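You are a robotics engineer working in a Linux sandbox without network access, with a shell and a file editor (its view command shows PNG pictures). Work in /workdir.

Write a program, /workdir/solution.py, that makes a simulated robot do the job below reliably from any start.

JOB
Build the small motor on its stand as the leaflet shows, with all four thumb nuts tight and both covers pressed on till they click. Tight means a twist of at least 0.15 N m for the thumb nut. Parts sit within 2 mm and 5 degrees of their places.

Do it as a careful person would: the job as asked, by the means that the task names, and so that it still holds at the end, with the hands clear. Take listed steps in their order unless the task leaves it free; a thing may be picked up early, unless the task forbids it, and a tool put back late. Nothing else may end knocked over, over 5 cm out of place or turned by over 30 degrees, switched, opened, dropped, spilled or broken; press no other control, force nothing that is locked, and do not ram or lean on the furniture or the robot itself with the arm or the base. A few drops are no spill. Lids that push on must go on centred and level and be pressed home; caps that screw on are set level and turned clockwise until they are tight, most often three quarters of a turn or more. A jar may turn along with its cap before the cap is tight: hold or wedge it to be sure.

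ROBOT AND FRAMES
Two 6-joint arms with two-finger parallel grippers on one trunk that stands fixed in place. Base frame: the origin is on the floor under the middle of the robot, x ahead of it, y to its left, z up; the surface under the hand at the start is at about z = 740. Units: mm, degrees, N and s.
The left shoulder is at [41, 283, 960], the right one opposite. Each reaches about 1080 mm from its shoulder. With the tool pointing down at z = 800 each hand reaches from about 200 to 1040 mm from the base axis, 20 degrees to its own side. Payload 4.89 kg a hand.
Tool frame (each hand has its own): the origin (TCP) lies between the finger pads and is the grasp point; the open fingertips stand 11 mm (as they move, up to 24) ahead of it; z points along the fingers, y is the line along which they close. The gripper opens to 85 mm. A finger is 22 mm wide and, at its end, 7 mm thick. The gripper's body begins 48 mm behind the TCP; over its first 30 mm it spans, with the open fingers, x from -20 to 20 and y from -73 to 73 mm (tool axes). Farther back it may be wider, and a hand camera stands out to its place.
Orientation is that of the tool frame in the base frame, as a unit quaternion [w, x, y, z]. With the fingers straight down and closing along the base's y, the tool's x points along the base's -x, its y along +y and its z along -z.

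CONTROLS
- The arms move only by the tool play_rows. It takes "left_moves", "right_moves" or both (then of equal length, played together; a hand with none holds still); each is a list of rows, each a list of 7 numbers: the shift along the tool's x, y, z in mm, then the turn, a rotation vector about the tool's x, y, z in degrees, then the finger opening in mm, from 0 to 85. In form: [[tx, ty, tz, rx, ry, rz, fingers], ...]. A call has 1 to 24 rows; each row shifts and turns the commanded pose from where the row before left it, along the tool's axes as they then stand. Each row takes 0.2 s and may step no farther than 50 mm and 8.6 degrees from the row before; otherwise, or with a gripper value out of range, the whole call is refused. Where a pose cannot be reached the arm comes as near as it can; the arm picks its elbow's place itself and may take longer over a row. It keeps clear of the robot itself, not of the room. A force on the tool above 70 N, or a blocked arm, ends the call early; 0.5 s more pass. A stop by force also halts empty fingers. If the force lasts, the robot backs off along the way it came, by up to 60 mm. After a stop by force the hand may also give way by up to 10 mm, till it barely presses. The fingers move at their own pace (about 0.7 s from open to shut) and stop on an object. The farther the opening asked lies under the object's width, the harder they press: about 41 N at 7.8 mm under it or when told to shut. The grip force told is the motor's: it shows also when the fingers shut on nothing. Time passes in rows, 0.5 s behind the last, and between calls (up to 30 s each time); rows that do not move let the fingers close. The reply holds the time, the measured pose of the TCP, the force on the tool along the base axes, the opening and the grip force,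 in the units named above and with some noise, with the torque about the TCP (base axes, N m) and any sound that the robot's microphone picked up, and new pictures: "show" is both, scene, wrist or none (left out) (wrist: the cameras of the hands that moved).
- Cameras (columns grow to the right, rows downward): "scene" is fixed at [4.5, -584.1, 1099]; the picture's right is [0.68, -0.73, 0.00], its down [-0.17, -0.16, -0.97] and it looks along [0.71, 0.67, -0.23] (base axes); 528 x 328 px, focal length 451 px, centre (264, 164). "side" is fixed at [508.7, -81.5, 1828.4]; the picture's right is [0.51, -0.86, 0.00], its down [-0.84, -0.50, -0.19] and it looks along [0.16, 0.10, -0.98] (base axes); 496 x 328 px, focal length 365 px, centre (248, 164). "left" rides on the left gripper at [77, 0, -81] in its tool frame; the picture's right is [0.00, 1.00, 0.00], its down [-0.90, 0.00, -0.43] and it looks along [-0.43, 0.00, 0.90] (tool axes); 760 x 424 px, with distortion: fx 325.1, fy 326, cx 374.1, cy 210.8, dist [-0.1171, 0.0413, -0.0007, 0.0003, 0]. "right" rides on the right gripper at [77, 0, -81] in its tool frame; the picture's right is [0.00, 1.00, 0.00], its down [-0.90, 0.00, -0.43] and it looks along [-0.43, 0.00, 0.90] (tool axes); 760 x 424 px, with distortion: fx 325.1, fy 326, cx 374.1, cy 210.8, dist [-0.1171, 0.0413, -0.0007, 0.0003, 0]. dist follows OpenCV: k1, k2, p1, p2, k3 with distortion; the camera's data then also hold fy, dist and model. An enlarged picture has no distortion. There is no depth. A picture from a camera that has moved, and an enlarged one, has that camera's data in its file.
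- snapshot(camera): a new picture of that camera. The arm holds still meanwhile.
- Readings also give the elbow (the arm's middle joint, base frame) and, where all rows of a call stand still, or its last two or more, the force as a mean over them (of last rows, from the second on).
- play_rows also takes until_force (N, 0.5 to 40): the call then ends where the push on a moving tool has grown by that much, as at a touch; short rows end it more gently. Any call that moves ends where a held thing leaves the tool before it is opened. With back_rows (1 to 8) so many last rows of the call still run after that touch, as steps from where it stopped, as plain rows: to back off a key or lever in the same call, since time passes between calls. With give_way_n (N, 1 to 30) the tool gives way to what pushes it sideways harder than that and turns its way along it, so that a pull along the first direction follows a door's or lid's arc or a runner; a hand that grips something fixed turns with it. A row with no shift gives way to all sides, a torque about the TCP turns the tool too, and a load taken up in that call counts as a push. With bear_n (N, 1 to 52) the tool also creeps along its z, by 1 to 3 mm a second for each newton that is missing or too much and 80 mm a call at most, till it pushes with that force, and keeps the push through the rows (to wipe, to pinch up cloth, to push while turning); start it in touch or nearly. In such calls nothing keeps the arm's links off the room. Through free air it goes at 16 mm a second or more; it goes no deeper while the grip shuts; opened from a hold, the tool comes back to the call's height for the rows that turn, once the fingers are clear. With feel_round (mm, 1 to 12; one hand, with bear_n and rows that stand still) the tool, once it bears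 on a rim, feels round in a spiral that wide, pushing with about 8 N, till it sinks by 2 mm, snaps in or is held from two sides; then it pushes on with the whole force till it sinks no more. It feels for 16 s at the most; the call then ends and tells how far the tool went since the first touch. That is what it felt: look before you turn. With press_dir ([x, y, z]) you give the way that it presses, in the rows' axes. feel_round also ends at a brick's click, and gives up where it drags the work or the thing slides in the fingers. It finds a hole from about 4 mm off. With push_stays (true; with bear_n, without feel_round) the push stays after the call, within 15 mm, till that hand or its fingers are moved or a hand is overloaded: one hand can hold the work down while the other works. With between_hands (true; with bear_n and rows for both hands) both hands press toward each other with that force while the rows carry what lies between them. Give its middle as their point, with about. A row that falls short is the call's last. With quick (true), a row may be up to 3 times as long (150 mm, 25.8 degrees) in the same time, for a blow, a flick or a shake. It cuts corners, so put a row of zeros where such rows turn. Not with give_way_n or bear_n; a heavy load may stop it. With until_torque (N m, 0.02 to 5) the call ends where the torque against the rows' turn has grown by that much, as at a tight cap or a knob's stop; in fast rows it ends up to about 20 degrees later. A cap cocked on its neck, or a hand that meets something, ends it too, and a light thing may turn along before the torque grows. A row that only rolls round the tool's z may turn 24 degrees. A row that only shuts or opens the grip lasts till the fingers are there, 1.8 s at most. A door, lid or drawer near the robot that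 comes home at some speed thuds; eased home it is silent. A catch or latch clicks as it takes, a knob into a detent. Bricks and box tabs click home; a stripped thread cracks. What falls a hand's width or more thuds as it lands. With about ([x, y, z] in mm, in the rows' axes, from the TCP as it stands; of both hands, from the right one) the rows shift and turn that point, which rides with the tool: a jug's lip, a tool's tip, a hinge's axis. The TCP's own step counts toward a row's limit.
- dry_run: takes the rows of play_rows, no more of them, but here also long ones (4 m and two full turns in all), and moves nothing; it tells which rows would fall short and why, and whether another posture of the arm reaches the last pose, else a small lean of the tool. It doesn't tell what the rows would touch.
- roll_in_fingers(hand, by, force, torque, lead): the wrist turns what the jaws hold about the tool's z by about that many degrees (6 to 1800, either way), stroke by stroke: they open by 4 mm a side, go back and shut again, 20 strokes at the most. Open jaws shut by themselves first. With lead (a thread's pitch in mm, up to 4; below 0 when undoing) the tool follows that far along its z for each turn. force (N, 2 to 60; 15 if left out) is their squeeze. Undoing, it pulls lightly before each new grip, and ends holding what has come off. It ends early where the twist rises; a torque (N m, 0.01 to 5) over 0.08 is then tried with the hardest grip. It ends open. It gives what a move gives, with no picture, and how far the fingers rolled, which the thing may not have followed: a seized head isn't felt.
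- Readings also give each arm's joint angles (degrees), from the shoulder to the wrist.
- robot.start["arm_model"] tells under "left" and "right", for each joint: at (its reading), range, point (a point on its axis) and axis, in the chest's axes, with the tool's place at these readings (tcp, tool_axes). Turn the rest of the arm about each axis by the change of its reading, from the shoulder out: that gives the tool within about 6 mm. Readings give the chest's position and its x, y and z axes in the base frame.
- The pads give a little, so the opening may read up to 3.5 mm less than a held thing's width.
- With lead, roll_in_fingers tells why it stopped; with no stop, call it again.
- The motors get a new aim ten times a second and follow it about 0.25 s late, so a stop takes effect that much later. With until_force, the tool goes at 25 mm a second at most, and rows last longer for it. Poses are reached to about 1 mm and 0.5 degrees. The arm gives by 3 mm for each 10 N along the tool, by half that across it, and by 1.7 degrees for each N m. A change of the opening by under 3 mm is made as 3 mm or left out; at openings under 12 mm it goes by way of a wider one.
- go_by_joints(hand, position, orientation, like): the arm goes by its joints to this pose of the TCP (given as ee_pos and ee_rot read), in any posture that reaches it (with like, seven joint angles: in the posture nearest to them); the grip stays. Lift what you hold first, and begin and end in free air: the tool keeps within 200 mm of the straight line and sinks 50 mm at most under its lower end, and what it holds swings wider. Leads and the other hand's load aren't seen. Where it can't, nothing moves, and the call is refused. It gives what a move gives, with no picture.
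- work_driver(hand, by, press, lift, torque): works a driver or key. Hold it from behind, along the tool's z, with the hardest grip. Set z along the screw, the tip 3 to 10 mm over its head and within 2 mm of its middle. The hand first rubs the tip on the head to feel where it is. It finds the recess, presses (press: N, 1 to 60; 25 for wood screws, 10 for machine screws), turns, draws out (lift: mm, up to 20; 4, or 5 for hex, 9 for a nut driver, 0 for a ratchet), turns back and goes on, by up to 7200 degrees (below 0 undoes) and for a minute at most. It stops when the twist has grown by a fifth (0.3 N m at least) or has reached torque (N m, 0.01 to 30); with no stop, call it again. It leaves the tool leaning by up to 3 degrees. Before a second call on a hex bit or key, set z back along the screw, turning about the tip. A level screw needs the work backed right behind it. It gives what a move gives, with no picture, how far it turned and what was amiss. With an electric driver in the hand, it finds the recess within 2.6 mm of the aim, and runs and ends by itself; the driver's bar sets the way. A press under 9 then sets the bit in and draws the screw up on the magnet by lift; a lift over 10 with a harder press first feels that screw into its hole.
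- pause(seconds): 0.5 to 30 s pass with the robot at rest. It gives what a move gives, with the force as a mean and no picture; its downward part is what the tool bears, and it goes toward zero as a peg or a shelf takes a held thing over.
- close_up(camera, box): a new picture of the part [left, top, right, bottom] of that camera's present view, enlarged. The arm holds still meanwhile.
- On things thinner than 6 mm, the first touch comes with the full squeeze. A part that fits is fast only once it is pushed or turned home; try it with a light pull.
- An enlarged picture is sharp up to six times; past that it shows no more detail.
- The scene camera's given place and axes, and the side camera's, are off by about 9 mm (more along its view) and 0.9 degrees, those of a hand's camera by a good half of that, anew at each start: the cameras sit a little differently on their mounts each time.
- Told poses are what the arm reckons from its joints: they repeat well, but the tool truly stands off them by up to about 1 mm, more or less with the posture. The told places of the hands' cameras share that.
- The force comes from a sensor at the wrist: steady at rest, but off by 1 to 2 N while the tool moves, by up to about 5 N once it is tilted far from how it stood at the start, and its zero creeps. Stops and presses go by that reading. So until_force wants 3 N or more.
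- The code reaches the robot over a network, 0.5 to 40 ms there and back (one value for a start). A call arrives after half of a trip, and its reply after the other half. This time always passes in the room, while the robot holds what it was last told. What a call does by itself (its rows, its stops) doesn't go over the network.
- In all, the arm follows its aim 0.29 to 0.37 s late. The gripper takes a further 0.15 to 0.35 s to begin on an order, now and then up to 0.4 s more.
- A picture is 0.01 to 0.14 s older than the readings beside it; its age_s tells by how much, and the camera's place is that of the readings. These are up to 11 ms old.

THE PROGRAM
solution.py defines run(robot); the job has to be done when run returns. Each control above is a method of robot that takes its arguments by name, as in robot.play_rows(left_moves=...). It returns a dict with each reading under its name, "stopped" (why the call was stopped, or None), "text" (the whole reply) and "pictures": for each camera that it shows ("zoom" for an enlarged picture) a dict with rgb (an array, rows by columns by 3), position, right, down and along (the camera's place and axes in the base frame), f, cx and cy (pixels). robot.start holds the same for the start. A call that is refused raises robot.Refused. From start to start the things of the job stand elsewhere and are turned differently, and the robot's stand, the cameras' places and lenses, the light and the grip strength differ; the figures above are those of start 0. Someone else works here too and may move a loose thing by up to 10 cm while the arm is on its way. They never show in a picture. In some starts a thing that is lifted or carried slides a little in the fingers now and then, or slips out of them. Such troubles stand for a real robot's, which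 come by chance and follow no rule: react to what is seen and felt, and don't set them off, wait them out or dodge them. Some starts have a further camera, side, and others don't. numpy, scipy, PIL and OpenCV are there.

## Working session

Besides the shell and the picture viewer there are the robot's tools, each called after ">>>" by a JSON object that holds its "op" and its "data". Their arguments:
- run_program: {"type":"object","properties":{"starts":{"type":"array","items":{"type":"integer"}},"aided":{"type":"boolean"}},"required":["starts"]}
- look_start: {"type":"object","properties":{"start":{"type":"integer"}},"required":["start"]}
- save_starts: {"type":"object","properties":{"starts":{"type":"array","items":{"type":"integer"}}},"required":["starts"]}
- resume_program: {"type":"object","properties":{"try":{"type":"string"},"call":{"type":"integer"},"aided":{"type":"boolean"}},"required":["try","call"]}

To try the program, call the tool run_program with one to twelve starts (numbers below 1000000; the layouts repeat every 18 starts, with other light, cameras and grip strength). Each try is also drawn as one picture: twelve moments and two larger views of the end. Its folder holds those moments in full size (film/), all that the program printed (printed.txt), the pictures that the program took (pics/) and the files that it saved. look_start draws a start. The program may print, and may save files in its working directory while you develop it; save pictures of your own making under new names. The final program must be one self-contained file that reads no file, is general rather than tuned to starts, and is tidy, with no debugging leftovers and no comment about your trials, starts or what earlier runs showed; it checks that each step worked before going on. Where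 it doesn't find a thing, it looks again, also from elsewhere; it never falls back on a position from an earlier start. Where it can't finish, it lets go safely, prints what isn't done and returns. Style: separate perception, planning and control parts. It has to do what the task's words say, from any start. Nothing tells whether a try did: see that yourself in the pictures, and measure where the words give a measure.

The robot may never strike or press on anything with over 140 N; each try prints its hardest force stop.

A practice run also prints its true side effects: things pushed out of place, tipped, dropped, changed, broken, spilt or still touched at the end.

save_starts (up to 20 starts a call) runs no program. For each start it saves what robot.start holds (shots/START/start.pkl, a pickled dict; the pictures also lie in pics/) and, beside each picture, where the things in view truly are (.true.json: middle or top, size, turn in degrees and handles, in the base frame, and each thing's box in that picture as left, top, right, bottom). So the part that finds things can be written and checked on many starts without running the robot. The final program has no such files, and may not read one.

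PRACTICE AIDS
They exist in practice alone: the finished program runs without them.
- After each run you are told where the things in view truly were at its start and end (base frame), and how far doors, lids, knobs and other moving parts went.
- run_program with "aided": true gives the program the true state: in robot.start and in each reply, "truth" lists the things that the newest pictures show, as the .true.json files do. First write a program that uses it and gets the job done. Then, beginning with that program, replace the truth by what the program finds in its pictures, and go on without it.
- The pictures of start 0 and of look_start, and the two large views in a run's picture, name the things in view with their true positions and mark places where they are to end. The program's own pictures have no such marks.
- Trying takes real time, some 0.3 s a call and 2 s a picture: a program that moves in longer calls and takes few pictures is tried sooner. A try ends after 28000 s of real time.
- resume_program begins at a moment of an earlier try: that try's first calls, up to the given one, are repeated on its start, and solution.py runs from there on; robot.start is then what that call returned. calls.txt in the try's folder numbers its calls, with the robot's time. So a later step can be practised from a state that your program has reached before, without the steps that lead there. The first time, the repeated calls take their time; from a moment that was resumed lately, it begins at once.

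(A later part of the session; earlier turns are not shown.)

>>> {"op": "run_program", "data": {"starts": [2,4,5,6,8,9,12,13,14,15,16,17], "aided": true}}

```text
start 2: the program ran to its end; ended at 592 s after 324 calls; force stops 0; side effects: wm rotor on the floor; picture: runs/026_start2/film.png
truly, at the start (base frame, mm): ball bearing middle [819.0, 266.0, 745.0], turned -38.0 degrees; finned stator middle [838.0, 522.0, 772.0], turned -169.0 degrees; motor rotor middle [603.0, 514.0, 806.0], turned 69.0 degrees; ball bearing middle [546.0, 109.0, 745.0], turned 123.0 degrees; rear end shield middle [616.0, -149.0, 751.0], turned -117.0 degrees; spacer sleeve middle [646.0, 266.0, 746.0], turned 138.0 degrees; spacer sleeve middle [624.0, -353.0, 746.0], turned 73.0 degrees; spacer sleeve middle [728.0, -276.0, 746.0], turned -150.0 degrees; spacer sleeve middle [924.0, -53.0, 746.0], turned 132.0 degrees; encoder wheel middle [572.0, 36.0, 747.0], turned 94.0 degrees; run capacitor middle [878.0, 391.0, 753.0], turned 130.0 degrees; terminal block middle [686.0, 314.0, 752.0], turned 20.0 degrees; thumb nut middle [866.0, 125.0, 745.0], turned -172.0 degrees; thumb nut middle [752.0, -39.0, 745.0], turned -84.0 degrees; thumb nut middle [793.0, 33.0, 745.0], turned 53.0 degrees; thumb nut middle [662.0, 33.0, 745.0], turned -105.0 degrees
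truly, at the end (base frame, mm): ball bearing middle [819.0, 266.0, 745.0], turned -38.0 degrees; finned stator middle [750.0, 150.0, 816.0], turned -158.0 degrees; motor rotor middle [-162.0, 597.0, 20.0], turned -79.0 degrees; ball bearing middle [750.0, 150.0, 789.0], turned 122.0 degrees; rear end shield middle [616.0, -149.0, 751.0], turned -117.0 degrees; spacer sleeve middle [646.0, 266.0, 746.0], turned 138.0 degrees; spacer sleeve middle [624.0, -353.0, 746.0], turned 73.0 degrees; spacer sleeve middle [728.0, -276.0, 746.0], turned -150.0 degrees; spacer sleeve middle [924.0, -53.0, 746.0], turned 132.0 degrees; encoder wheel middle [572.0, 36.0, 747.0], turned 94.0 degrees; run capacitor middle [678.0, 162.0, 794.0], turned -90.0 degrees; terminal block middle [678.0, 136.0, 793.0], turned 90.0 degrees; thumb nut middle [866.0, 125.0, 745.0], turned -172.0 degrees; thumb nut middle [752.0, -39.0, 745.0], turned -84.0 degrees; thumb nut middle [793.0, 33.0, 745.0], turned 53.0 degrees; thumb nut middle [662.0, 33.0, 745.0], turned -105.0 degrees
[('fit the rotor', "the rotor isn't to be found")]

start 4: the program ran to its end; ended at 2982 s after 1101 calls; force stops 0; side effects: none; picture: runs/026_start4/film.png
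truly, at the start (base frame, mm): ball bearing middle [968.0, 35.0, 745.0], turned 96.0 degrees; finned stator middle [885.0, 382.0, 772.0], turned 32.0 degrees; motor rotor middle [764.0, 395.0, 806.0], turned 180.0 degrees; ball bearing middle [967.0, 250.0, 745.0], turned 27.0 degrees; rear end shield middle [912.0, -148.0, 751.0], turned 22.0 degrees; spacer sleeve middle [736.0, -385.0, 746.0], turned -54.0 degrees; spacer sleeve middle [630.0, -294.0, 746.0], turned -35.0 degrees; spacer sleeve middle [816.0, -375.0, 746.0], turned -122.0 degrees; spacer sleeve middle [665.0, -151.0, 746.0], turned -9.0 degrees; encoder wheel middle [917.0, -345.0, 747.0], turned -151.0 degrees; run capacitor middle [785.0, 194.0, 753.0], turned 138.0 degrees; terminal block middle [652.0, 115.0, 752.0], turned -108.0 degrees; thumb nut middle [683.0, 21.0, 745.0], turned 2.0 degrees; thumb nut middle [809.0, -230.0, 745.0], turned -13.0 degrees; thumb nut middle [885.0, -238.0, 745.0], turned -9.0 degrees; thumb nut middle [711.0, -108.0, 745.0], turned 72.0 degrees
truly, at the end (base frame, mm): ball bearing middle [850.0, 0.0, 854.0], turned 156.0 degrees; finned stator middle [850.0, 0.0, 816.0], turned 17.0 degrees; motor rotor middle [850.0, 0.0, 820.0], turned 164.0 degrees; ball bearing middle [850.0, 0.0, 789.0], turned -2.0 degrees; rear end shield middle [775.0, -220.0, 751.0], turned -34.0 degrees; spacer sleeve middle [736.0, -385.0, 746.0], turned -54.0 degrees; spacer sleeve middle [630.0, -294.0, 746.0], turned -35.0 degrees; spacer sleeve middle [816.0, -375.0, 746.0], turned -122.0 degrees; spacer sleeve middle [665.0, -151.0, 746.0], turned -9.0 degrees; encoder wheel middle [917.0, -345.0, 747.0], turned -151.0 degrees; run capacitor middle [778.0, 12.0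, 794.0], turned 90.0 degrees; terminal block middle [778.0, -14.0, 793.0], turned -91.0 degrees; thumb nut middle [683.0, 21.0, 745.0], turned 2.0 degrees; thumb nut middle [810.0, -231.0, 745.0], turned -13.0 degrees; thumb nut middle [885.0, -238.0, 745.0], turned -9.0 degrees; thumb nut middle [711.0, -108.0, 745.0], turned 72.0 degrees
[('fit the rear end shield', 'the fingers missed it')]

start 5: the program ran to its end; ended at 1944 s after 1009 calls; force stops 0; side effects: wm front tipped; picture: runs/026_start5/film.png
truly, at the start (base frame, mm): ball bearing middle [779.0, 327.0, 745.0], turned 71.0 degrees; finned stator middle [853.0, 475.0, 772.0], turned -99.0 degrees; motor rotor middle [688.0, 282.0, 806.0], turned 162.0 degrees; ball bearing middle [626.0, 221.0, 745.0], turned -20.0 degrees; rear end shield middle [883.0, -153.0, 751.0], turned 84.0 degrees; spacer sleeve middle [936.0, 32.0, 746.0], turned -161.0 degrees; spacer sleeve middle [833.0, 188.0, 746.0], turned -52.0 degrees; spacer sleeve middle [691.0, -198.0, 746.0], turned -78.0 degrees; encoder wheel middle [619.0, -293.0, 747.0], turned 15.0 degrees; run capacitor middle [744.0, 269.0, 753.0], turned -108.0 degrees; terminal block middle [629.0, 51.0, 752.0], turned -160.0 degrees; thumb nut middle [647.0, -86.0, 745.0], turned -25.0 degrees; thumb nut middle [720.0, -274.0, 745.0], turned 158.0 degrees; thumb nut middle [720.0, -112.0, 745.0], turned 44.0 degrees; thumb nut middle [703.0, -45.0, 745.0], turned 108.0 degrees; encoder cover middle [617.0, -14.0, 758.0], turned -17.0 degrees
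truly, at the end (base frame, mm): ball bearing middle [745.0, 282.0, 785.0], turned 18.0 degrees; finned stator middle [755.0, 245.0, 784.0], turned -158.0 degrees; motor rotor middle [754.0, 249.0, 784.0], turned -165.0 degrees; ball bearing middle [763.0, 219.0, 784.0], turned 15.0 degrees; rear end shield middle [745.0, 283.0, 785.0], turned 113.0 degrees; spacer sleeve middle [777.0, 298.0, 820.0], turned -164.0 degrees; spacer sleeve middle [710.0, 280.0, 750.0], turned 16.0 degrees; spacer sleeve middle [710.0, 279.0, 820.0], turned 15.0 degrees; spacer sleeve middle [777.0, 299.0, 751.0], turned 10.0 degrees; encoder wheel middle [619.0, -293.0, 747.0], turned 15.0 degrees; run capacitor middle [691.0, 205.0, 772.0], turned 109.0 degrees; thumb nut middle [706.0, 291.0, 751.0], turned 15.0 degrees; thumb nut middle [774.0, 308.0, 821.0], turned -166.0 degrees; thumb nut middle [706.0, 290.0, 821.0], turned 20.0 degrees; thumb nut middle [774.0, 310.0, 751.0], turned 169.0 degrees; encoder cover middle [617.0, -14.0, 758.0], turned -17.0 degrees
Traceback (most recent call last):
  File "solution.py", line 2477, in run
    try: main(b)
         ~~~~^^^
  File "solution.py", line 2512, in main
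    try: b.persist(tries,step,*details)
         ~~~~~~~~~^^^^^^^^^^^^^^^^^^^^^
  File "solution.py", line 2391, in persist
    return step(*details)
  File "solution.py", line 2351, in tighten
    self.fill(seat)
    ~~~~~~~~~^^^^^^
  File "solution.py", line 2367, in fill
    self.place(seat)
    ~~~~~~~~~~^^^^^^
  File "solution.py", line 2270, in place
    checkpoint(self, "move " + seat.kind.name)
    ~~~~~~~~~~^^^^^^^^^^^^^^^^^^^^^^^^^^^^^^^^
  File "solution.py", line 2504, in checkpoint
    if time.time()-_T0>LIMIT*60: raise _Late()
                                 ^^^^^^^^^^^^^
<run_path>._Late

start 6: the program ran to its end; ended at 1069 s after 411 calls; force stops 0; side effects: none; picture: runs/026_start6/film.png
truly, at the start (base frame, mm): ball bearing middle [656.0, 302.0, 745.0], turned 132.0 degrees; finned stator middle [734.0, 471.0, 772.0], turned -85.0 degrees; motor rotor middle [988.0, 275.0, 806.0], turned -119.0 degrees; ball bearing middle [853.0, 440.0, 745.0], turned 44.0 degrees; rear end shield middle [997.0, 12.0, 751.0], turned 53.0 degrees; spacer sleeve middle [843.0, -20.0, 746.0], turned -117.0 degrees; spacer sleeve middle [847.0, 85.0, 746.0], turned 3.0 degrees; spacer sleeve middle [641.0, 90.0, 746.0], turned -87.0 degrees; spacer sleeve middle [979.0, 199.0, 746.0], turned -170.0 degrees; encoder wheel middle [736.0, 70.0, 747.0], turned -38.0 degrees; run capacitor middle [834.0, 359.0, 753.0], turned 87.0 degrees; terminal block middle [660.0, 175.0, 752.0], turned 59.0 degrees; thumb nut middle [729.0, -192.0, 745.0], turned -20.0 degrees; thumb nut middle [824.0, 33.0, 745.0], turned 155.0 degrees; thumb nut middle [644.0, -119.0, 745.0], turned 30.0 degrees; thumb nut middle [760.0, 17.0, 745.0], turned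 176.0 degrees
truly, at the end (base frame, mm): ball bearing middle [850.0, 200.0, 789.0], turned 134.0 degrees; finned stator middle [850.0, 200.0, 816.0], turned -85.0 degrees; motor rotor middle [988.0, 276.0, 806.0], turned -129.0 degrees; ball bearing middle [853.0, 440.0, 745.0], turned 44.0 degrees; rear end shield middle [997.0, 12.0, 751.0], turned 53.0 degrees; spacer sleeve middle [843.0, -20.0, 746.0], turned -117.0 degrees; spacer sleeve middle [847.0, 85.0, 746.0], turned 3.0 degrees; spacer sleeve middle [641.0, 90.0, 746.0], turned -87.0 degrees; spacer sleeve middle [979.0, 199.0, 746.0], turned -170.0 degrees; encoder wheel middle [736.0, 70.0, 747.0], turned -38.0 degrees; run capacitor middle [778.0, 211.0, 794.0], turned 91.0 degrees; terminal block middle [778.0, 185.0, 793.0], turned 90.0 degrees; thumb nut middle [729.0, -192.0, 745.0], turned -20.0 degrees; thumb nut middle [824.0, 33.0, 745.0], turned 155.0 degrees; thumb nut middle [644.0, -119.0, 745.0], turned 30.0 degrees; thumb nut middle [760.0, 17.0, 745.0], turned 176.0 degrees
[('fit the rotor', "the rotor isn't to be found")]

start 8: the program ran to its end; ended at 935 s after 395 calls; force stops 0; side effects: none; picture: runs/026_start8/film.png
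truly, at the start (base frame, mm): ball bearing middle [976.0, 85.0, 745.0], turned -103.0 degrees; finned stator middle [687.0, 132.0, 772.0], turned -163.0 degrees; motor rotor middle [969.0, 181.0, 806.0], turned 140.0 degrees; ball bearing middle [809.0, -27.0, 745.0], turned 147.0 degrees; rear end shield middle [905.0, -90.0, 751.0], turned -95.0 degrees; spacer sleeve middle [976.0, -110.0, 746.0], turned -152.0 degrees; spacer sleeve middle [858.0, 233.0, 746.0], turned -180.0 degrees; spacer sleeve middle [739.0, -15.0, 746.0], turned 48.0 degrees; spacer sleeve middle [679.0, 42.0, 746.0], turned -171.0 degrees; encoder wheel middle [784.0, -216.0, 747.0], turned -95.0 degrees; run capacitor middle [813.0, 249.0, 753.0], turned -175.0 degrees; terminal block middle [733.0, 349.0, 752.0], turned 176.0 degrees; thumb nut middle [861.0, -173.0, 745.0], turned 94.0 degrees; thumb nut middle [778.0, -117.0, 745.0], turned 135.0 degrees; thumb nut middle [994.0, 32.0, 745.0], turned -132.0 degrees; thumb nut middle [820.0, -334.0, 745.0], turned -83.0 degrees
truly, at the end (base frame, mm): ball bearing middle [976.0, 85.0, 745.0], turned -103.0 degrees; finned stator middle [850.0, 100.0, 816.0], turned -163.0 degrees; motor rotor middle [969.0, 181.0, 806.0], turned 146.0 degrees; ball bearing middle [850.0, 100.0, 789.0], turned -156.0 degrees; rear end shield middle [905.0, -90.0, 751.0], turned -95.0 degrees; spacer sleeve middle [976.0, -110.0, 746.0], turned -152.0 degrees; spacer sleeve middle [858.0, 233.0, 746.0], turned -180.0 degrees; spacer sleeve middle [739.0, -15.0, 746.0], turned 48.0 degrees; spacer sleeve middle [679.0, 42.0, 746.0], turned -171.0 degrees; encoder wheel middle [784.0, -216.0, 747.0], turned -95.0 degrees; run capacitor middle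 [778.0, 111.0, 794.0], turned 90.0 degrees; terminal block middle [778.0, 85.0, 793.0], turned 90.0 degrees; thumb nut middle [861.0, -173.0, 745.0], turned 94.0 degrees; thumb nut middle [778.0, -117.0, 745.0], turned 135.0 degrees; thumb nut middle [994.0, 32.0, 745.0], turned -132.0 degrees; thumb nut middle [820.0, -334.0, 745.0], turned -83.0 degrees
[('fit the rotor', "the rotor isn't to be found")]

start 9: the program ran to its end; ended at 1859 s after 948 calls; force stops 0; side effects: none; picture: runs/026_start9/film.png
truly, at the start (base frame, mm): ball bearing middle [732.0, 369.0, 745.0], turned -41.0 degrees; finned stator middle [945.0, 408.0, 772.0], turned -23.0 degrees; motor rotor middle [795.0, 359.0, 806.0], turned 165.0 degrees; ball bearing middle [905.0, 215.0, 745.0], turned -58.0 degrees; rear end shield middle [957.0, -241.0, 751.0], turned 105.0 degrees; spacer sleeve middle [981.0, 80.0, 746.0], turned 97.0 degrees; spacer sleeve middle [695.0, -182.0, 746.0], turned -178.0 degrees; spacer sleeve middle [665.0, -10.0, 746.0], turned 45.0 degrees; spacer sleeve middle [617.0, 112.0, 746.0], turned 131.0 degrees; encoder wheel middle [717.0, -50.0, 747.0], turned -61.0 degrees; run capacitor middle [780.0, 436.0, 753.0], turned -178.0 degrees; terminal block middle [754.0, 269.0, 752.0], turned 131.0 degrees; thumb nut middle [676.0, 255.0, 745.0], turned 160.0 degrees; thumb nut middle [769.0, -142.0, 745.0], turned -129.0 degrees; thumb nut middle [947.0, 8.0, 745.0], turned 153.0 degrees; thumb nut middle [792.0, -191.0, 745.0], turned 133.0 degrees
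truly, at the end (base frame, mm): ball bearing middle [801.0, 100.0, 857.0], turned -46.0 degrees; finned stator middle [803.0, 100.0, 819.0], turned -23.0 degrees; motor rotor middle [803.0, 100.0, 823.0], turned 165.0 degrees; ball bearing middle [805.0, 100.0, 793.0], turned -135.0 degrees; rear end shield middle [801.0, 100.0, 859.0], turned 89.0 degrees; spacer sleeve middle [766.0, 136.0, 863.0], turned 82.0 degrees; spacer sleeve middle [835.0, 135.0, 867.0], turned 135.0 degrees; encoder wheel middle [717.0, -50.0, 747.0], turned -61.0 degrees; run capacitor middle [733.0, 112.0, 793.0], turned -91.0 degrees; terminal block middle [732.0, 86.0, 792.0], turned 89.0 degrees; thumb nut middle [835.0, 134.0, 878.0], turned 136.0 degrees; thumb nut middle [834.0, 64.0, 878.0], turned -89.0 degrees; thumb nut middle [765.0, 135.0, 874.0], turned 139.0 degrees; thumb nut middle [764.0, 65.0, 874.0], turned 164.0 degrees; encoder cover middle [614.0, -207.0, 758.0], turned -101.0 degrees; terminal box lid middle [733.0, 101.0, 797.0], turned 89.0 degrees
Traceback (most recent call last):
  File "solution.py", line 2391, in persist
    return step(*details)
  File "solution.py", line 2358, in tighten
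    raise Trouble("it doesn't get tight")
<run_path>.Trouble: it doesn't get tight

During handling of the above exception, another exception occurred:

Traceback (most recent call last):
  File "solution.py", line 2477, in run
    try: main(b)
         ~~~~^^^
  File "solution.py", line 2512, in main
    try: b.persist(tries,step,*details)
         ~~~~~~~~~^^^^^^^^^^^^^^^^^^^^^
  File "solution.py", line 2394, in persist
    checkpoint(self, "trouble")
    ~~~~~~~~~~^^^^^^^^^^^^^^^^^
  File "solution.py", line 2504, in checkpoint
    if time.time()-_T0>LIMIT*60: raise _Late()
                                 ^^^^^^^^^^^^^
<run_path>._Late

start 12: the program ran to its end; ended at 2196 s after 1082 calls; force stops 0; side effects: none; picture: runs/026_start12/film.png
truly, at the start (base frame, mm): ball bearing middle [769.0, 322.0, 745.0], turned 76.0 degrees; finned stator middle [1014.0, 491.0, 772.0], turned -93.0 degrees; motor rotor middle [857.0, 339.0, 806.0], turned 130.0 degrees; ball bearing middle [1006.0, 395.0, 745.0], turned 77.0 degrees; rear end shield middle [709.0, -177.0, 751.0], turned 105.0 degrees; spacer sleeve middle [653.0, 133.0, 746.0], turned 27.0 degrees; spacer sleeve middle [958.0, 254.0, 746.0], turned -75.0 degrees; spacer sleeve middle [670.0, 99.0, 746.0], turned 121.0 degrees; spacer sleeve middle [839.0, 109.0, 746.0], turned -88.0 degrees; encoder wheel middle [939.0, 71.0, 747.0], turned -120.0 degrees; run capacitor middle [811.0, 593.0, 753.0], turned 0.0 degrees; terminal block middle [681.0, 324.0, 752.0], turned 35.0 degrees; thumb nut middle [996.0, 144.0, 745.0], turned 171.0 degrees; thumb nut middle [835.0, -67.0, 745.0], turned 67.0 degrees; thumb nut middle [831.0, 51.0, 745.0], turned -100.0 degrees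; thumb nut middle [780.0, 82.0, 745.0], turned 152.0 degrees
truly, at the end (base frame, mm): ball bearing middle [851.0, 199.0, 789.0], turned 20.0 degrees; finned stator middle [850.0, 199.0, 816.0], turned -90.0 degrees; motor rotor middle [851.0, 199.0, 820.0], turned 23.0 degrees; ball bearing middle [851.0, 199.0, 854.0], turned 78.0 degrees; rear end shield middle [851.0, 199.0, 856.0], turned 90.0 degrees; spacer sleeve middle [886.0, 234.0, 862.0], turned 87.0 degrees; spacer sleeve middle [886.0, 165.0, 862.0], turned -45.0 degrees; spacer sleeve middle [816.0, 234.0, 862.0], turned -179.0 degrees; encoder wheel middle [939.0, 71.0, 747.0], turned -120.0 degrees; run capacitor middle [778.0, 211.0, 794.0], turned -90.0 degrees; terminal block middle [778.0, 185.0, 793.0], turned 90.0 degrees; thumb nut middle [815.0, 235.0, 873.0], turned 68.0 degrees; thumb nut middle [885.0, 234.0, 873.0], turned 30.0 degrees; thumb nut middle [885.0, 164.0, 873.0], turned -124.0 degrees; thumb nut middle [815.0, 165.0, 873.0], turned 100.0 degrees; encoder cover middle [914.0, -101.0, 758.0], turned 9.0 degrees
Traceback (most recent call last):
  File "solution.py", line 2391, in persist
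    return step(*details)
  File "solution.py", line 2358, in tighten
    raise Trouble("it doesn't get tight")
<run_path>.Trouble: it doesn't get tight

During handling of the above exception, another exception occurred:

Traceback (most recent call last):
  File "solution.py", line 2477, in run
    try: main(b)
         ~~~~^^^
  File "solution.py", line 2512, in main
    try: b.persist(tries,step,*details)
         ~~~~~~~~~^^^^^^^^^^^^^^^^^^^^^
  File "solution.py", line 2394, in persist
    checkpoint(self, "trouble")
    ~~~~~~~~~~^^^^^^^^^^^^^^^^^
  File "solution.py", line 2504, in checkpoint
    if time.time()-_T0>LIMIT*60: raise _Late()
                                 ^^^^^^^^^^^^^
<run_path>._Late

start 13: the program ran to its end; ended at 1203 s after 622 calls; force stops 0; side effects: none; picture: runs/026_start13/film.png
truly, at the start (base frame, mm): ball bearing middle [629.0, 282.0, 745.0], turned -156.0 degrees; finned stator middle [662.0, 456.0, 772.0], turned 118.0 degrees; motor rotor middle [734.0, 252.0, 806.0], turned -63.0 degrees; ball bearing middle [898.0, 149.0, 745.0], turned 76.0 degrees; rear end shield middle [814.0, -79.0, 751.0], turned 176.0 degrees; spacer sleeve middle [591.0, -207.0, 746.0], turned 129.0 degrees; spacer sleeve middle [777.0, -157.0, 746.0], turned 75.0 degrees; spacer sleeve middle [557.0, -5.0, 746.0], turned -83.0 degrees; spacer sleeve middle [893.0, -93.0, 746.0], turned 105.0 degrees; encoder wheel middle [543.0, -202.0, 747.0], turned 178.0 degrees; run capacitor middle [575.0, -48.0, 753.0], turned -56.0 degrees; terminal block middle [631.0, 336.0, 752.0], turned 5.0 degrees; thumb nut middle [922.0, 26.0, 745.0], turned -128.0 degrees; thumb nut middle [725.0, -166.0, 745.0], turned -133.0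 degrees; thumb nut middle [599.0, 230.0, 745.0], turned 132.0 degrees; thumb nut middle [914.0, -198.0, 745.0], turned 39.0 degrees
truly, at the end (base frame, mm): 
[('fit the rear end shield', 'the fingers missed it')]

start 14: the program ran to its end; ended at 904 s after 458 calls; force stops 0; side effects: none; picture: runs/026_start14/film.png
truly, at the start (base frame, mm): ball bearing middle [541.0, 432.0, 745.0], turned 6.0 degrees; finned stator middle [876.0, 237.0, 772.0], turned 97.0 degrees; motor rotor middle [710.0, 245.0, 806.0], turned -162.0 degrees; ball bearing middle [558.0, 255.0, 745.0], turned 177.0 degrees; rear end shield middle [833.0, -73.0, 751.0], turned 38.0 degrees; spacer sleeve middle [714.0, -295.0, 746.0], turned -126.0 degrees; spacer sleeve middle [677.0, -228.0, 746.0], turned 158.0 degrees; spacer sleeve middle [535.0, -39.0, 746.0], turned 18.0 degrees; spacer sleeve middle [726.0, 50.0, 746.0], turned -79.0 degrees; encoder wheel middle [864.0, 143.0, 747.0], turned 161.0 degrees; run capacitor middle [626.0, 504.0, 753.0], turned -81.0 degrees; terminal block middle [743.0, 396.0, 752.0], turned -135.0 degrees; thumb nut middle [622.0, 285.0, 745.0], turned 31.0 degrees; thumb nut middle [649.0, -172.0, 745.0], turned 123.0 degrees; thumb nut middle [655.0, -47.0, 745.0], turned -41.0 degrees; thumb nut middle [700.0, -54.0, 745.0], turned -152.0 degrees
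truly, at the end (base frame, mm): ball bearing middle [865.0, 295.0, 756.0], turned -160.0 degrees; finned stator middle [750.0, 149.0, 816.0], turned 97.0 degrees; motor rotor middle [750.0, 150.0, 820.0], turned -157.0 degrees; ball bearing middle [749.0, 150.0, 789.0], turned -135.0 degrees; rear end shield middle [833.0, -73.0, 751.0], turned 38.0 degrees; spacer sleeve middle [714.0, -295.0, 746.0], turned -126.0 degrees; spacer sleeve middle [677.0, -228.0, 746.0], turned 158.0 degrees; spacer sleeve middle [535.0, -39.0, 746.0], turned 18.0 degrees; spacer sleeve middle [726.0, 50.0, 746.0], turned -79.0 degrees; encoder wheel middle [864.0, 143.0, 747.0], turned 161.0 degrees; run capacitor middle [678.0, 161.0, 794.0], turned -91.0 degrees; terminal block middle [677.0, 135.0, 793.0], turned -90.0 degrees; thumb nut middle [533.0, 285.0, 745.0], turned 67.0 degrees; thumb nut middle [649.0, -172.0, 745.0], turned 123.0 degrees; thumb nut middle [655.0, -47.0, 745.0], turned -41.0 degrees; thumb nut middle [700.0, -54.0, 745.0], turned -152.0 degrees
[('fit the bearing', "the bearing isn't to be found")]

start 15: the program ran to its end; ended at 1799 s after 875 calls; force stops 0; side effects: none; picture: runs/026_start15/film.png
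truly, at the start (base frame, mm): ball bearing middle [973.0, 55.0, 745.0], turned 12.0 degrees; finned stator middle [841.0, 407.0, 772.0], turned -179.0 degrees; motor rotor middle [773.0, 114.0, 806.0], turned 167.0 degrees; ball bearing middle [703.0, 114.0, 745.0], turned -19.0 degrees; rear end shield middle [730.0, -230.0, 751.0], turned 158.0 degrees; spacer sleeve middle [649.0, 97.0, 746.0], turned -29.0 degrees; spacer sleeve middle [895.0, -302.0, 746.0], turned -169.0 degrees; spacer sleeve middle [697.0, -38.0, 746.0], turned 123.0 degrees; spacer sleeve middle [951.0, -234.0, 746.0], turned 131.0 degrees; encoder wheel middle [731.0, -326.0, 747.0], turned -146.0 degrees; run capacitor middle [732.0, 178.0, 753.0], turned 128.0 degrees; terminal block middle [801.0, 289.0, 752.0], turned -60.0 degrees; thumb nut middle [890.0, -172.0, 745.0], turned 66.0 degrees; thumb nut middle [815.0, -484.0, 745.0], turned 70.0 degrees; thumb nut middle [994.0, -187.0, 745.0], turned -156.0 degrees; thumb nut middle [903.0, -380.0, 745.0], turned 2.0 degrees
truly, at the end (base frame, mm): ball bearing middle [850.0, 0.0, 854.0], turned 12.0 degrees; finned stator middle [850.0, 0.0, 816.0], turned -180.0 degrees; motor rotor middle [850.0, 0.0, 820.0], turned 152.0 degrees; ball bearing middle [850.0, 0.0, 789.0], turned -21.0 degrees; rear end shield middle [850.0, 0.0, 856.0], turned -180.0 degrees; spacer sleeve middle [815.0, -35.0, 862.0], turned -172.0 degrees; spacer sleeve middle [885.0, -35.0, 862.0], turned 132.0 degrees; encoder wheel middle [731.0, -326.0, 747.0], turned -146.0 degrees; run capacitor middle [778.0, 12.0, 794.0], turned 89.0 degrees; terminal block middle [778.0, -14.0, 793.0], turned -90.0 degrees; thumb nut middle [885.0, -35.0, 873.0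], turned 56.0 degrees; thumb nut middle [885.0, 35.0, 873.0], turned 44.0 degrees; thumb nut middle [815.0, 35.0, 873.0], turned -157.0 degrees; thumb nut middle [815.0, -35.0, 873.0], turned -3.0 degrees; encoder cover middle [701.0, -103.0, 758.0], turned 59.0 degrees; terminal box lid middle [778.0, 0.0, 798.0], turned -90.0 degrees
Traceback (most recent call last):
  File "solution.py", line 2391, in persist
    return step(*details)
  File "solution.py", line 2358, in tighten
    raise Trouble("it doesn't get tight")
<run_path>.Trouble: it doesn't get tight

During handling of the above exception, another exception occurred:

Traceback (most recent call last):
  File "solution.py", line 2477, in run
    try: main(b)
         ~~~~^^^
  File "solution.py", line 2512, in main
    try: b.persist(tries,step,*details)
         ~~~~~~~~~^^^^^^^^^^^^^^^^^^^^^
  File "solution.py", line 2394, in persist
    checkpoint(self, "trouble")
    ~~~~~~~~~~^^^^^^^^^^^^^^^^^
  File "solution.py", line 2504, in checkpoint
    if time.time()-_T0>LIMIT*60: raise _Late()
                                 ^^^^^^^^^^^^^
<run_path>._Late

start 16: the program ran to its end; ended at 1615 s after 857 calls; force stops 0; side effects: none; picture: runs/026_start16/film.png
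truly, at the start (base frame, mm): ball bearing middle [1029.0, 237.0, 745.0], turned 148.0 degrees; finned stator middle [627.0, 81.0, 772.0], turned 53.0 degrees; motor rotor middle [850.0, 311.0, 806.0], turned -47.0 degrees; ball bearing middle [714.0, 215.0, 745.0], turned -115.0 degrees; rear end shield middle [822.0, -235.0, 751.0], turned -81.0 degrees; spacer sleeve middle [976.0, -14.0, 746.0], turned 152.0 degrees; spacer sleeve middle [898.0, 135.0, 746.0], turned 166.0 degrees; spacer sleeve middle [905.0, -168.0, 746.0], turned -5.0 degrees; encoder wheel middle [676.0, -344.0, 747.0], turned -149.0 degrees; run capacitor middle [682.0, 333.0, 753.0], turned -4.0 degrees; terminal block middle [778.0, 203.0, 752.0], turned 52.0 degrees; thumb nut middle [774.0, -153.0, 745.0], turned -119.0 degrees; thumb nut middle [956.0, -219.0, 745.0], turned -92.0 degrees; thumb nut middle [729.0, -335.0, 745.0], turned 84.0 degrees; thumb nut middle [739.0, -215.0, 745.0], turned 23.0 degrees; encoder cover middle [1020.0, -328.0, 758.0], turned 115.0 degrees
truly, at the end (base frame, mm): ball bearing middle [849.0, 50.0, 854.0], turned 134.0 degrees; finned stator middle [850.0, 50.0, 816.0], turned 53.0 degrees; motor rotor middle [849.0, 50.0, 820.0], turned -47.0 degrees; ball bearing middle [849.0, 50.0, 789.0], turned -112.0 degrees; rear end shield middle [850.0, 50.0, 856.0], turned -90.0 degrees; spacer sleeve middle [884.0, 85.0, 862.0], turned -61.0 degrees; spacer sleeve middle [815.0, 86.0, 862.0], turned 91.0 degrees; spacer sleeve middle [885.0, 16.0, 862.0], turned -121.0 degrees; spacer sleeve middle [815.0, 15.0, 862.0], turned 0.0 degrees; encoder wheel middle [676.0, -344.0, 747.0], turned -149.0 degrees; run capacitor middle [777.0, 61.0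, 794.0], turned -90.0 degrees; terminal block middle [778.0, 36.0, 793.0], turned 90.0 degrees; thumb nut middle [885.0, 85.0, 873.0], turned -154.0 degrees; thumb nut middle [815.0, 85.0, 873.0], turned -93.0 degrees; thumb nut middle [815.0, 15.0, 873.0], turned 115.0 degrees; thumb nut middle [885.0, 15.0, 873.0], turned 38.0 degrees
Traceback (most recent call last):
  File "solution.py", line 2391, in persist
    return step(*details)
  File "solution.py", line 2358, in tighten
    raise Trouble("it doesn't get tight")
<run_path>.Trouble: it doesn't get tight

During handling of the above exception, another exception occurred:

Traceback (most recent call last):
  File "solution.py", line 2477, in run
    try: main(b)
         ~~~~^^^
  File "solution.py", line 2512, in main
    try: b.persist(tries,step,*details)
         ~~~~~~~~~^^^^^^^^^^^^^^^^^^^^^
  File "solution.py", line 2394, in persist
    checkpoint(self, "trouble")
    ~~~~~~~~~~^^^^^^^^^^^^^^^^^
  File "solution.py", line 2504, in checkpoint
    if time.time()-_T0>LIMIT*60: raise _Late()
                                 ^^^^^^^^^^^^^
<run_path>._Late

start 17: the program ran to its end; ended at 1761 s after 952 calls; force stops 0; side effects: none; picture: runs/026_start17/film.png
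truly, at the start (base frame, mm): ball bearing middle [703.0, 551.0, 745.0], turned 120.0 degrees; finned stator middle [921.0, 559.0, 772.0], turned -65.0 degrees; motor rotor middle [977.0, 233.0, 806.0], turned 67.0 degrees; ball bearing middle [758.0, 569.0, 745.0], turned 178.0 degrees; rear end shield middle [872.0, 38.0, 751.0], turned -178.0 degrees; spacer sleeve middle [648.0, 273.0, 746.0], turned -169.0 degrees; spacer sleeve middle [755.0, -161.0, 746.0], turned 2.0 degrees; spacer sleeve middle [746.0, -63.0, 746.0], turned 75.0 degrees; spacer sleeve middle [872.0, -73.0, 746.0], turned 154.0 degrees; encoder wheel middle [648.0, -159.0, 747.0], turned 136.0 degrees; run capacitor middle [668.0, 391.0, 753.0], turned 65.0 degrees; terminal block middle [775.0, 329.0, 752.0], turned 142.0 degrees; thumb nut middle [718.0, 85.0, 745.0], turned 170.0 degrees; thumb nut middle [675.0, 4.0, 745.0], turned 157.0 degrees; thumb nut middle [958.0, 103.0, 745.0], turned -86.0 degrees; thumb nut middle [868.0, -116.0, 745.0], turned 180.0 degrees
truly, at the end (base frame, mm): ball bearing middle [850.0, 200.0, 789.0], turned 117.0 degrees; finned stator middle [850.0, 200.0, 816.0], turned -65.0 degrees; motor rotor middle [850.0, 200.0, 820.0], turned 67.0 degrees; ball bearing middle [850.0, 200.0, 854.0], turned -88.0 degrees; rear end shield middle [851.0, 200.0, 856.0], turned 180.0 degrees; spacer sleeve middle [885.0, 235.0, 862.0], turned -171.0 degrees; spacer sleeve middle [816.0, 235.0, 862.0], turned 169.0 degrees; encoder wheel middle [648.0, -159.0, 747.0], turned 136.0 degrees; terminal block middle [778.0, 186.0, 793.0], turned 90.0 degrees; thumb nut middle [815.0, 165.0, 873.0], turned 157.0 degrees; thumb nut middle [885.0, 235.0, 873.0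], turned 159.0 degrees; thumb nut middle [885.0, 165.0, 873.0], turned -98.0 degrees; thumb nut middle [815.0, 235.0, 873.0], turned 177.0 degrees; encoder cover middle [640.0, -57.0, 758.0], turned -166.0 degrees; terminal box lid middle [778.0, 200.0, 798.0], turned 90.0 degrees; front end shield middle [829.0, 200.0, 828.0], turned -90.0 degrees
Traceback (most recent call last):
  File "solution.py", line 2391, in persist
    return step(*details)
  File "solution.py", line 2358, in tighten
    raise Trouble("it doesn't get tight")
<run_path>.Trouble: it doesn't get tight

During handling of the above exception, another exception occurred:

Traceback (most recent call last):
  File "solution.py", line 2477, in run
    try: main(b)
         ~~~~^^^
  File "solution.py", line 2512, in main
    try: b.persist(tries,step,*details)
         ~~~~~~~~~^^^^^^^^^^^^^^^^^^^^^
  File "solution.py", line 2394, in persist
    checkpoint(self, "trouble")
    ~~~~~~~~~~^^^^^^^^^^^^^^^^^
  File "solution.py", line 2504, in checkpoint
    if time.time()-_T0>LIMIT*60: raise _Late()
                                 ^^^^^^^^^^^^^
<run_path>._Late
```

```bash
cd /workdir; du -sh runs; rm -rf runs/026*/pics; du -sh runs; for s in 2 4 5 6 8 9 12 13 14 15 16 17; do echo "== $s: $(tail -1 runs/026_start$s/log.txt)"; grep -E "TROUBLE|DROP|STUCK|DOUBT|REJECT" runs/026_start$s/log.txt | grep -v "dropped by the test" | cut -c1-100 | head -14; done
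```

```text
2.0G	runs
841M	runs
== 2: [324] END real 1775.19 cpu 210.32
[185] DROP stator 5 [793.49 335.4  951.28]
[223] TROUBLE rotor it isn't where it was at [603.37 514.94 928.37] 
[323] STUCK fit the rotor the rotor isn't to be found
== 4: [1101] END real 7631.26 cpu 1365.18
[95] DROP terminal box lid 3 [817.39  94.8  934.63]
[134] TROUBLE terminal box lid it isn't where it was at [782.46 186.76 794.73] 
[334] DROP rear end shield 7 [868.4  -44.12 935.76]
[361] TROUBLE rear end shield the fingers missed it at [ 720.43 -179.33  785.81] 
[379] TROUBLE rear end shield the fingers missed it at [ 726.32 -175.94  785.53] 
[783] TROUBLE rear end shield the fingers missed it at [ 725.71 -177.01  787.11] 
[934] TROUBLE rear end shield the fingers missed it at [ 727.64 -175.18  785.99] 
[953] TROUBLE rear end shield the fingers missed it at [ 740.85 -191.69  785.51] 
[974] TROUBLE rear end shield the fingers missed it at [ 740.99 -193.11  786.5 ] 
[995] TROUBLE rear end shield the fingers missed it at [ 743.43 -185.65  787.72] 
[1013] TROUBLE rear end shield the fingers missed it at [ 760.57 -200.81  785.19] 
[1033] TROUBLE rear end shield the fingers missed it at [ 775.81 -221.09  784.56] 
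[1051] TROUBLE rear end shield the fingers missed it at [ 777.32 -221.04  786.55] 
[1099] TROUBLE rear end shield the fingers missed it at [ 779.18 -223.52  789.13] 
== 5: [1009] END real 8413.36 cpu 397.03
[284] TROUBLE spacer sleeve it isn't where it was at [ 690.67 -196.62  781.65] 
[529] DROP thumb nut 7 [778.36  21.35 924.93]
[549] DROP thumb nut 5 [ 776.98 -104.15  926.26]
[803] TROUBLE thumb nut it doesn't get tight at [834.58 135.31 928.4 ] 
[814] TROUBLE thumb nut it slipped out of the fingers at [780.72 233.   923.86] 
[868] TROUBLE thumb nut something was in the way at [773.6  320.61 816.77] 
[893] TROUBLE thumb nut something was in the way at [773.71 320.16 817.21] 
[916] TROUBLE thumb nut something was in the way at [769.63 323.19 814.97] 
[980] TROUBLE thumb nut something was in the way at [716.59 283.82 846.66] 
== 6: [411] END real 2993.36 cpu 467.06
[86] DROP terminal box lid 4 [768.64 447.52 934.11]
[252] DROP rotor 0 [ 984.74  275.64 1043.64]
[410] STUCK fit the rotor the rotor isn't to be found
== 8: [395] END real 2755.75 cpu 452.96
[209] TROUBLE rotor it slipped out of the fingers at [966.46 182.72 971.22] 
[394] STUCK fit the rotor the rotor isn't to be found
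== 9: [948] END real 9269.37 cpu 363.95
[81] TROUBLE capacitor it isn't where it was at [ 630.58 -100.09  795.5 ] 
[103] DROP capacitor 3 [680.81 -85.15 937.94]
[492] DROP thumb nut 9 [764.94  43.68 925.89]
[768] TROUBLE thumb nut it doesn't get tight at [836.27 134.64 926.95] 
[779] TROUBLE thumb nut it slipped out of the fingers at [817.66 147.7  926.67] 
[948] TROUBLE thumb nut it doesn't get tight at [836.49 134.31 927.5 ] 
== 12: [1082] END real 9675.41 cpu 493.99
[96] TROUBLE terminal box lid it slipped out of the fingers at [710.99 382.95 934.49] 
[100] TROUBLE terminal box lid it isn't where it was at [896.69 298.48 927.34] 
[146] TROUBLE terminal box lid it slipped out of the fingers at [751.7  459.49 791.47] 
[161] TROUBLE terminal box lid it isn't where it was at [747.11 467.12 795.2 ] 
[256] TROUBLE stator it slipped out of the fingers at [1014.95  492.49  924.81] 
[276] TROUBLE stator it slipped out of the fingers at [1019.86  501.21  911.28] 
[302] TROUBLE stator it slipped out of the fingers at [1021.38  499.51  904.23] 
[352] DROP rotor 8 [ 850.94  229.21 1042.35]
[795] TROUBLE thumb nut something was in the way at [993.79 147.38 816.66] 
[809] TROUBLE thumb nut something was in the way at [992.59 147.07 816.25] 
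[943] TROUBLE thumb nut it doesn't get tight at [885.1  165.02 927.99] 
[954] TROUBLE thumb nut it slipped out of the fingers at [872.14 160.77 926.08] 
[1082] TROUBLE thumb nut it doesn't get tight at [885.09 235.29 927.78] 
== 13: [622] END real 3361.24 cpu 367.59
[116] TROUBLE terminal block it doesn't go home at [673.85  83.56 843.62] 
[345] DROP rear end shield 8 [761.71  62.11 935.6 ]
[364] TROUBLE rear end shield the fingers missed it at [ 868.36 -130.5   784.72] 
[383] TROUBLE rear end shield the fingers missed it at [ 868.44 -130.69  784.93] 
[401] TROUBLE rear end shield the fingers missed it at [ 868.72 -129.95  784.24] 
[450] TROUBLE rear end shield the fingers missed it at [ 887.3  -157.38  784.95] 
[474] TROUBLE rear end shield the fingers missed it at [ 871.82 -131.93  785.51] 
[500] TROUBLE rear end shield the fingers missed it at [ 869.8  -131.68  785.41] 
[525] TROUBLE rear end shield the fingers missed it at [ 869.29 -133.26  784.65] 
[550] TROUBLE rear end shield the fingers missed it at [ 870.1  -133.75  785.04] 
[576] TROUBLE rear end shield the fingers missed it at [ 868.96 -134.39  785.33] 
[600] TROUBLE rear end shield the fingers missed it at [ 869.4  -134.16  787.35] 
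[620] TROUBLE rear end shield the fingers missed it at [ 853.36 -118.    786.79] 
[620] STUCK fit the rear end shield the fingers missed it
== 14: [458] END real 2548.18 cpu 261.35
[135] TROUBLE bearing it slipped out of the fingers at [744.87 156.03 929.14] 
[301] TROUBLE rotor it slipped out of the fingers at [669.66 320.23 969.26] 
[457] STUCK fit the bearing the bearing isn't to be found
== 15: [875] END real 10492.93 cpu 214.00
[90] TROUBLE capacitor something was in the way at [779.31  16.34 839.15] 
[237] DROP rotor 2 [ 788.25   91.44 1042.28]
[875] TROUBLE thumb nut it doesn't get tight at [815.99 -35.14 928.02] 
== 16: [857] END real 8757.77 cpu 213.47
[86] TROUBLE terminal box lid it isn't where it was at [645.39 216.38 795.5 ] 
[292] TROUBLE spacer sleeve it slipped out of the fingers at [851.91 -92.49 889.26] 
[857] TROUBLE thumb nut it doesn't get tight at [885.04  85.14 927.7 ] 
== 17: [952] END real 8627.30 cpu 314.39
[66] TROUBLE capacitor it slipped out of the fingers at [729.56 288.31 938.19] 
[146] DOUBT terminal box lid
[314] DROP bearing 1 [765.76 531.69 925.57]
[333] TROUBLE bearing it slipped out of the fingers at [768.4  537.27 919.7 ] 
[507] DROP thumb nut 6 [799.71 142.   927.44]
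[542] REJECT nut
[952] TROUBLE thumb nut it doesn't get tight at [885.2  234.07 927.3 ] 
```

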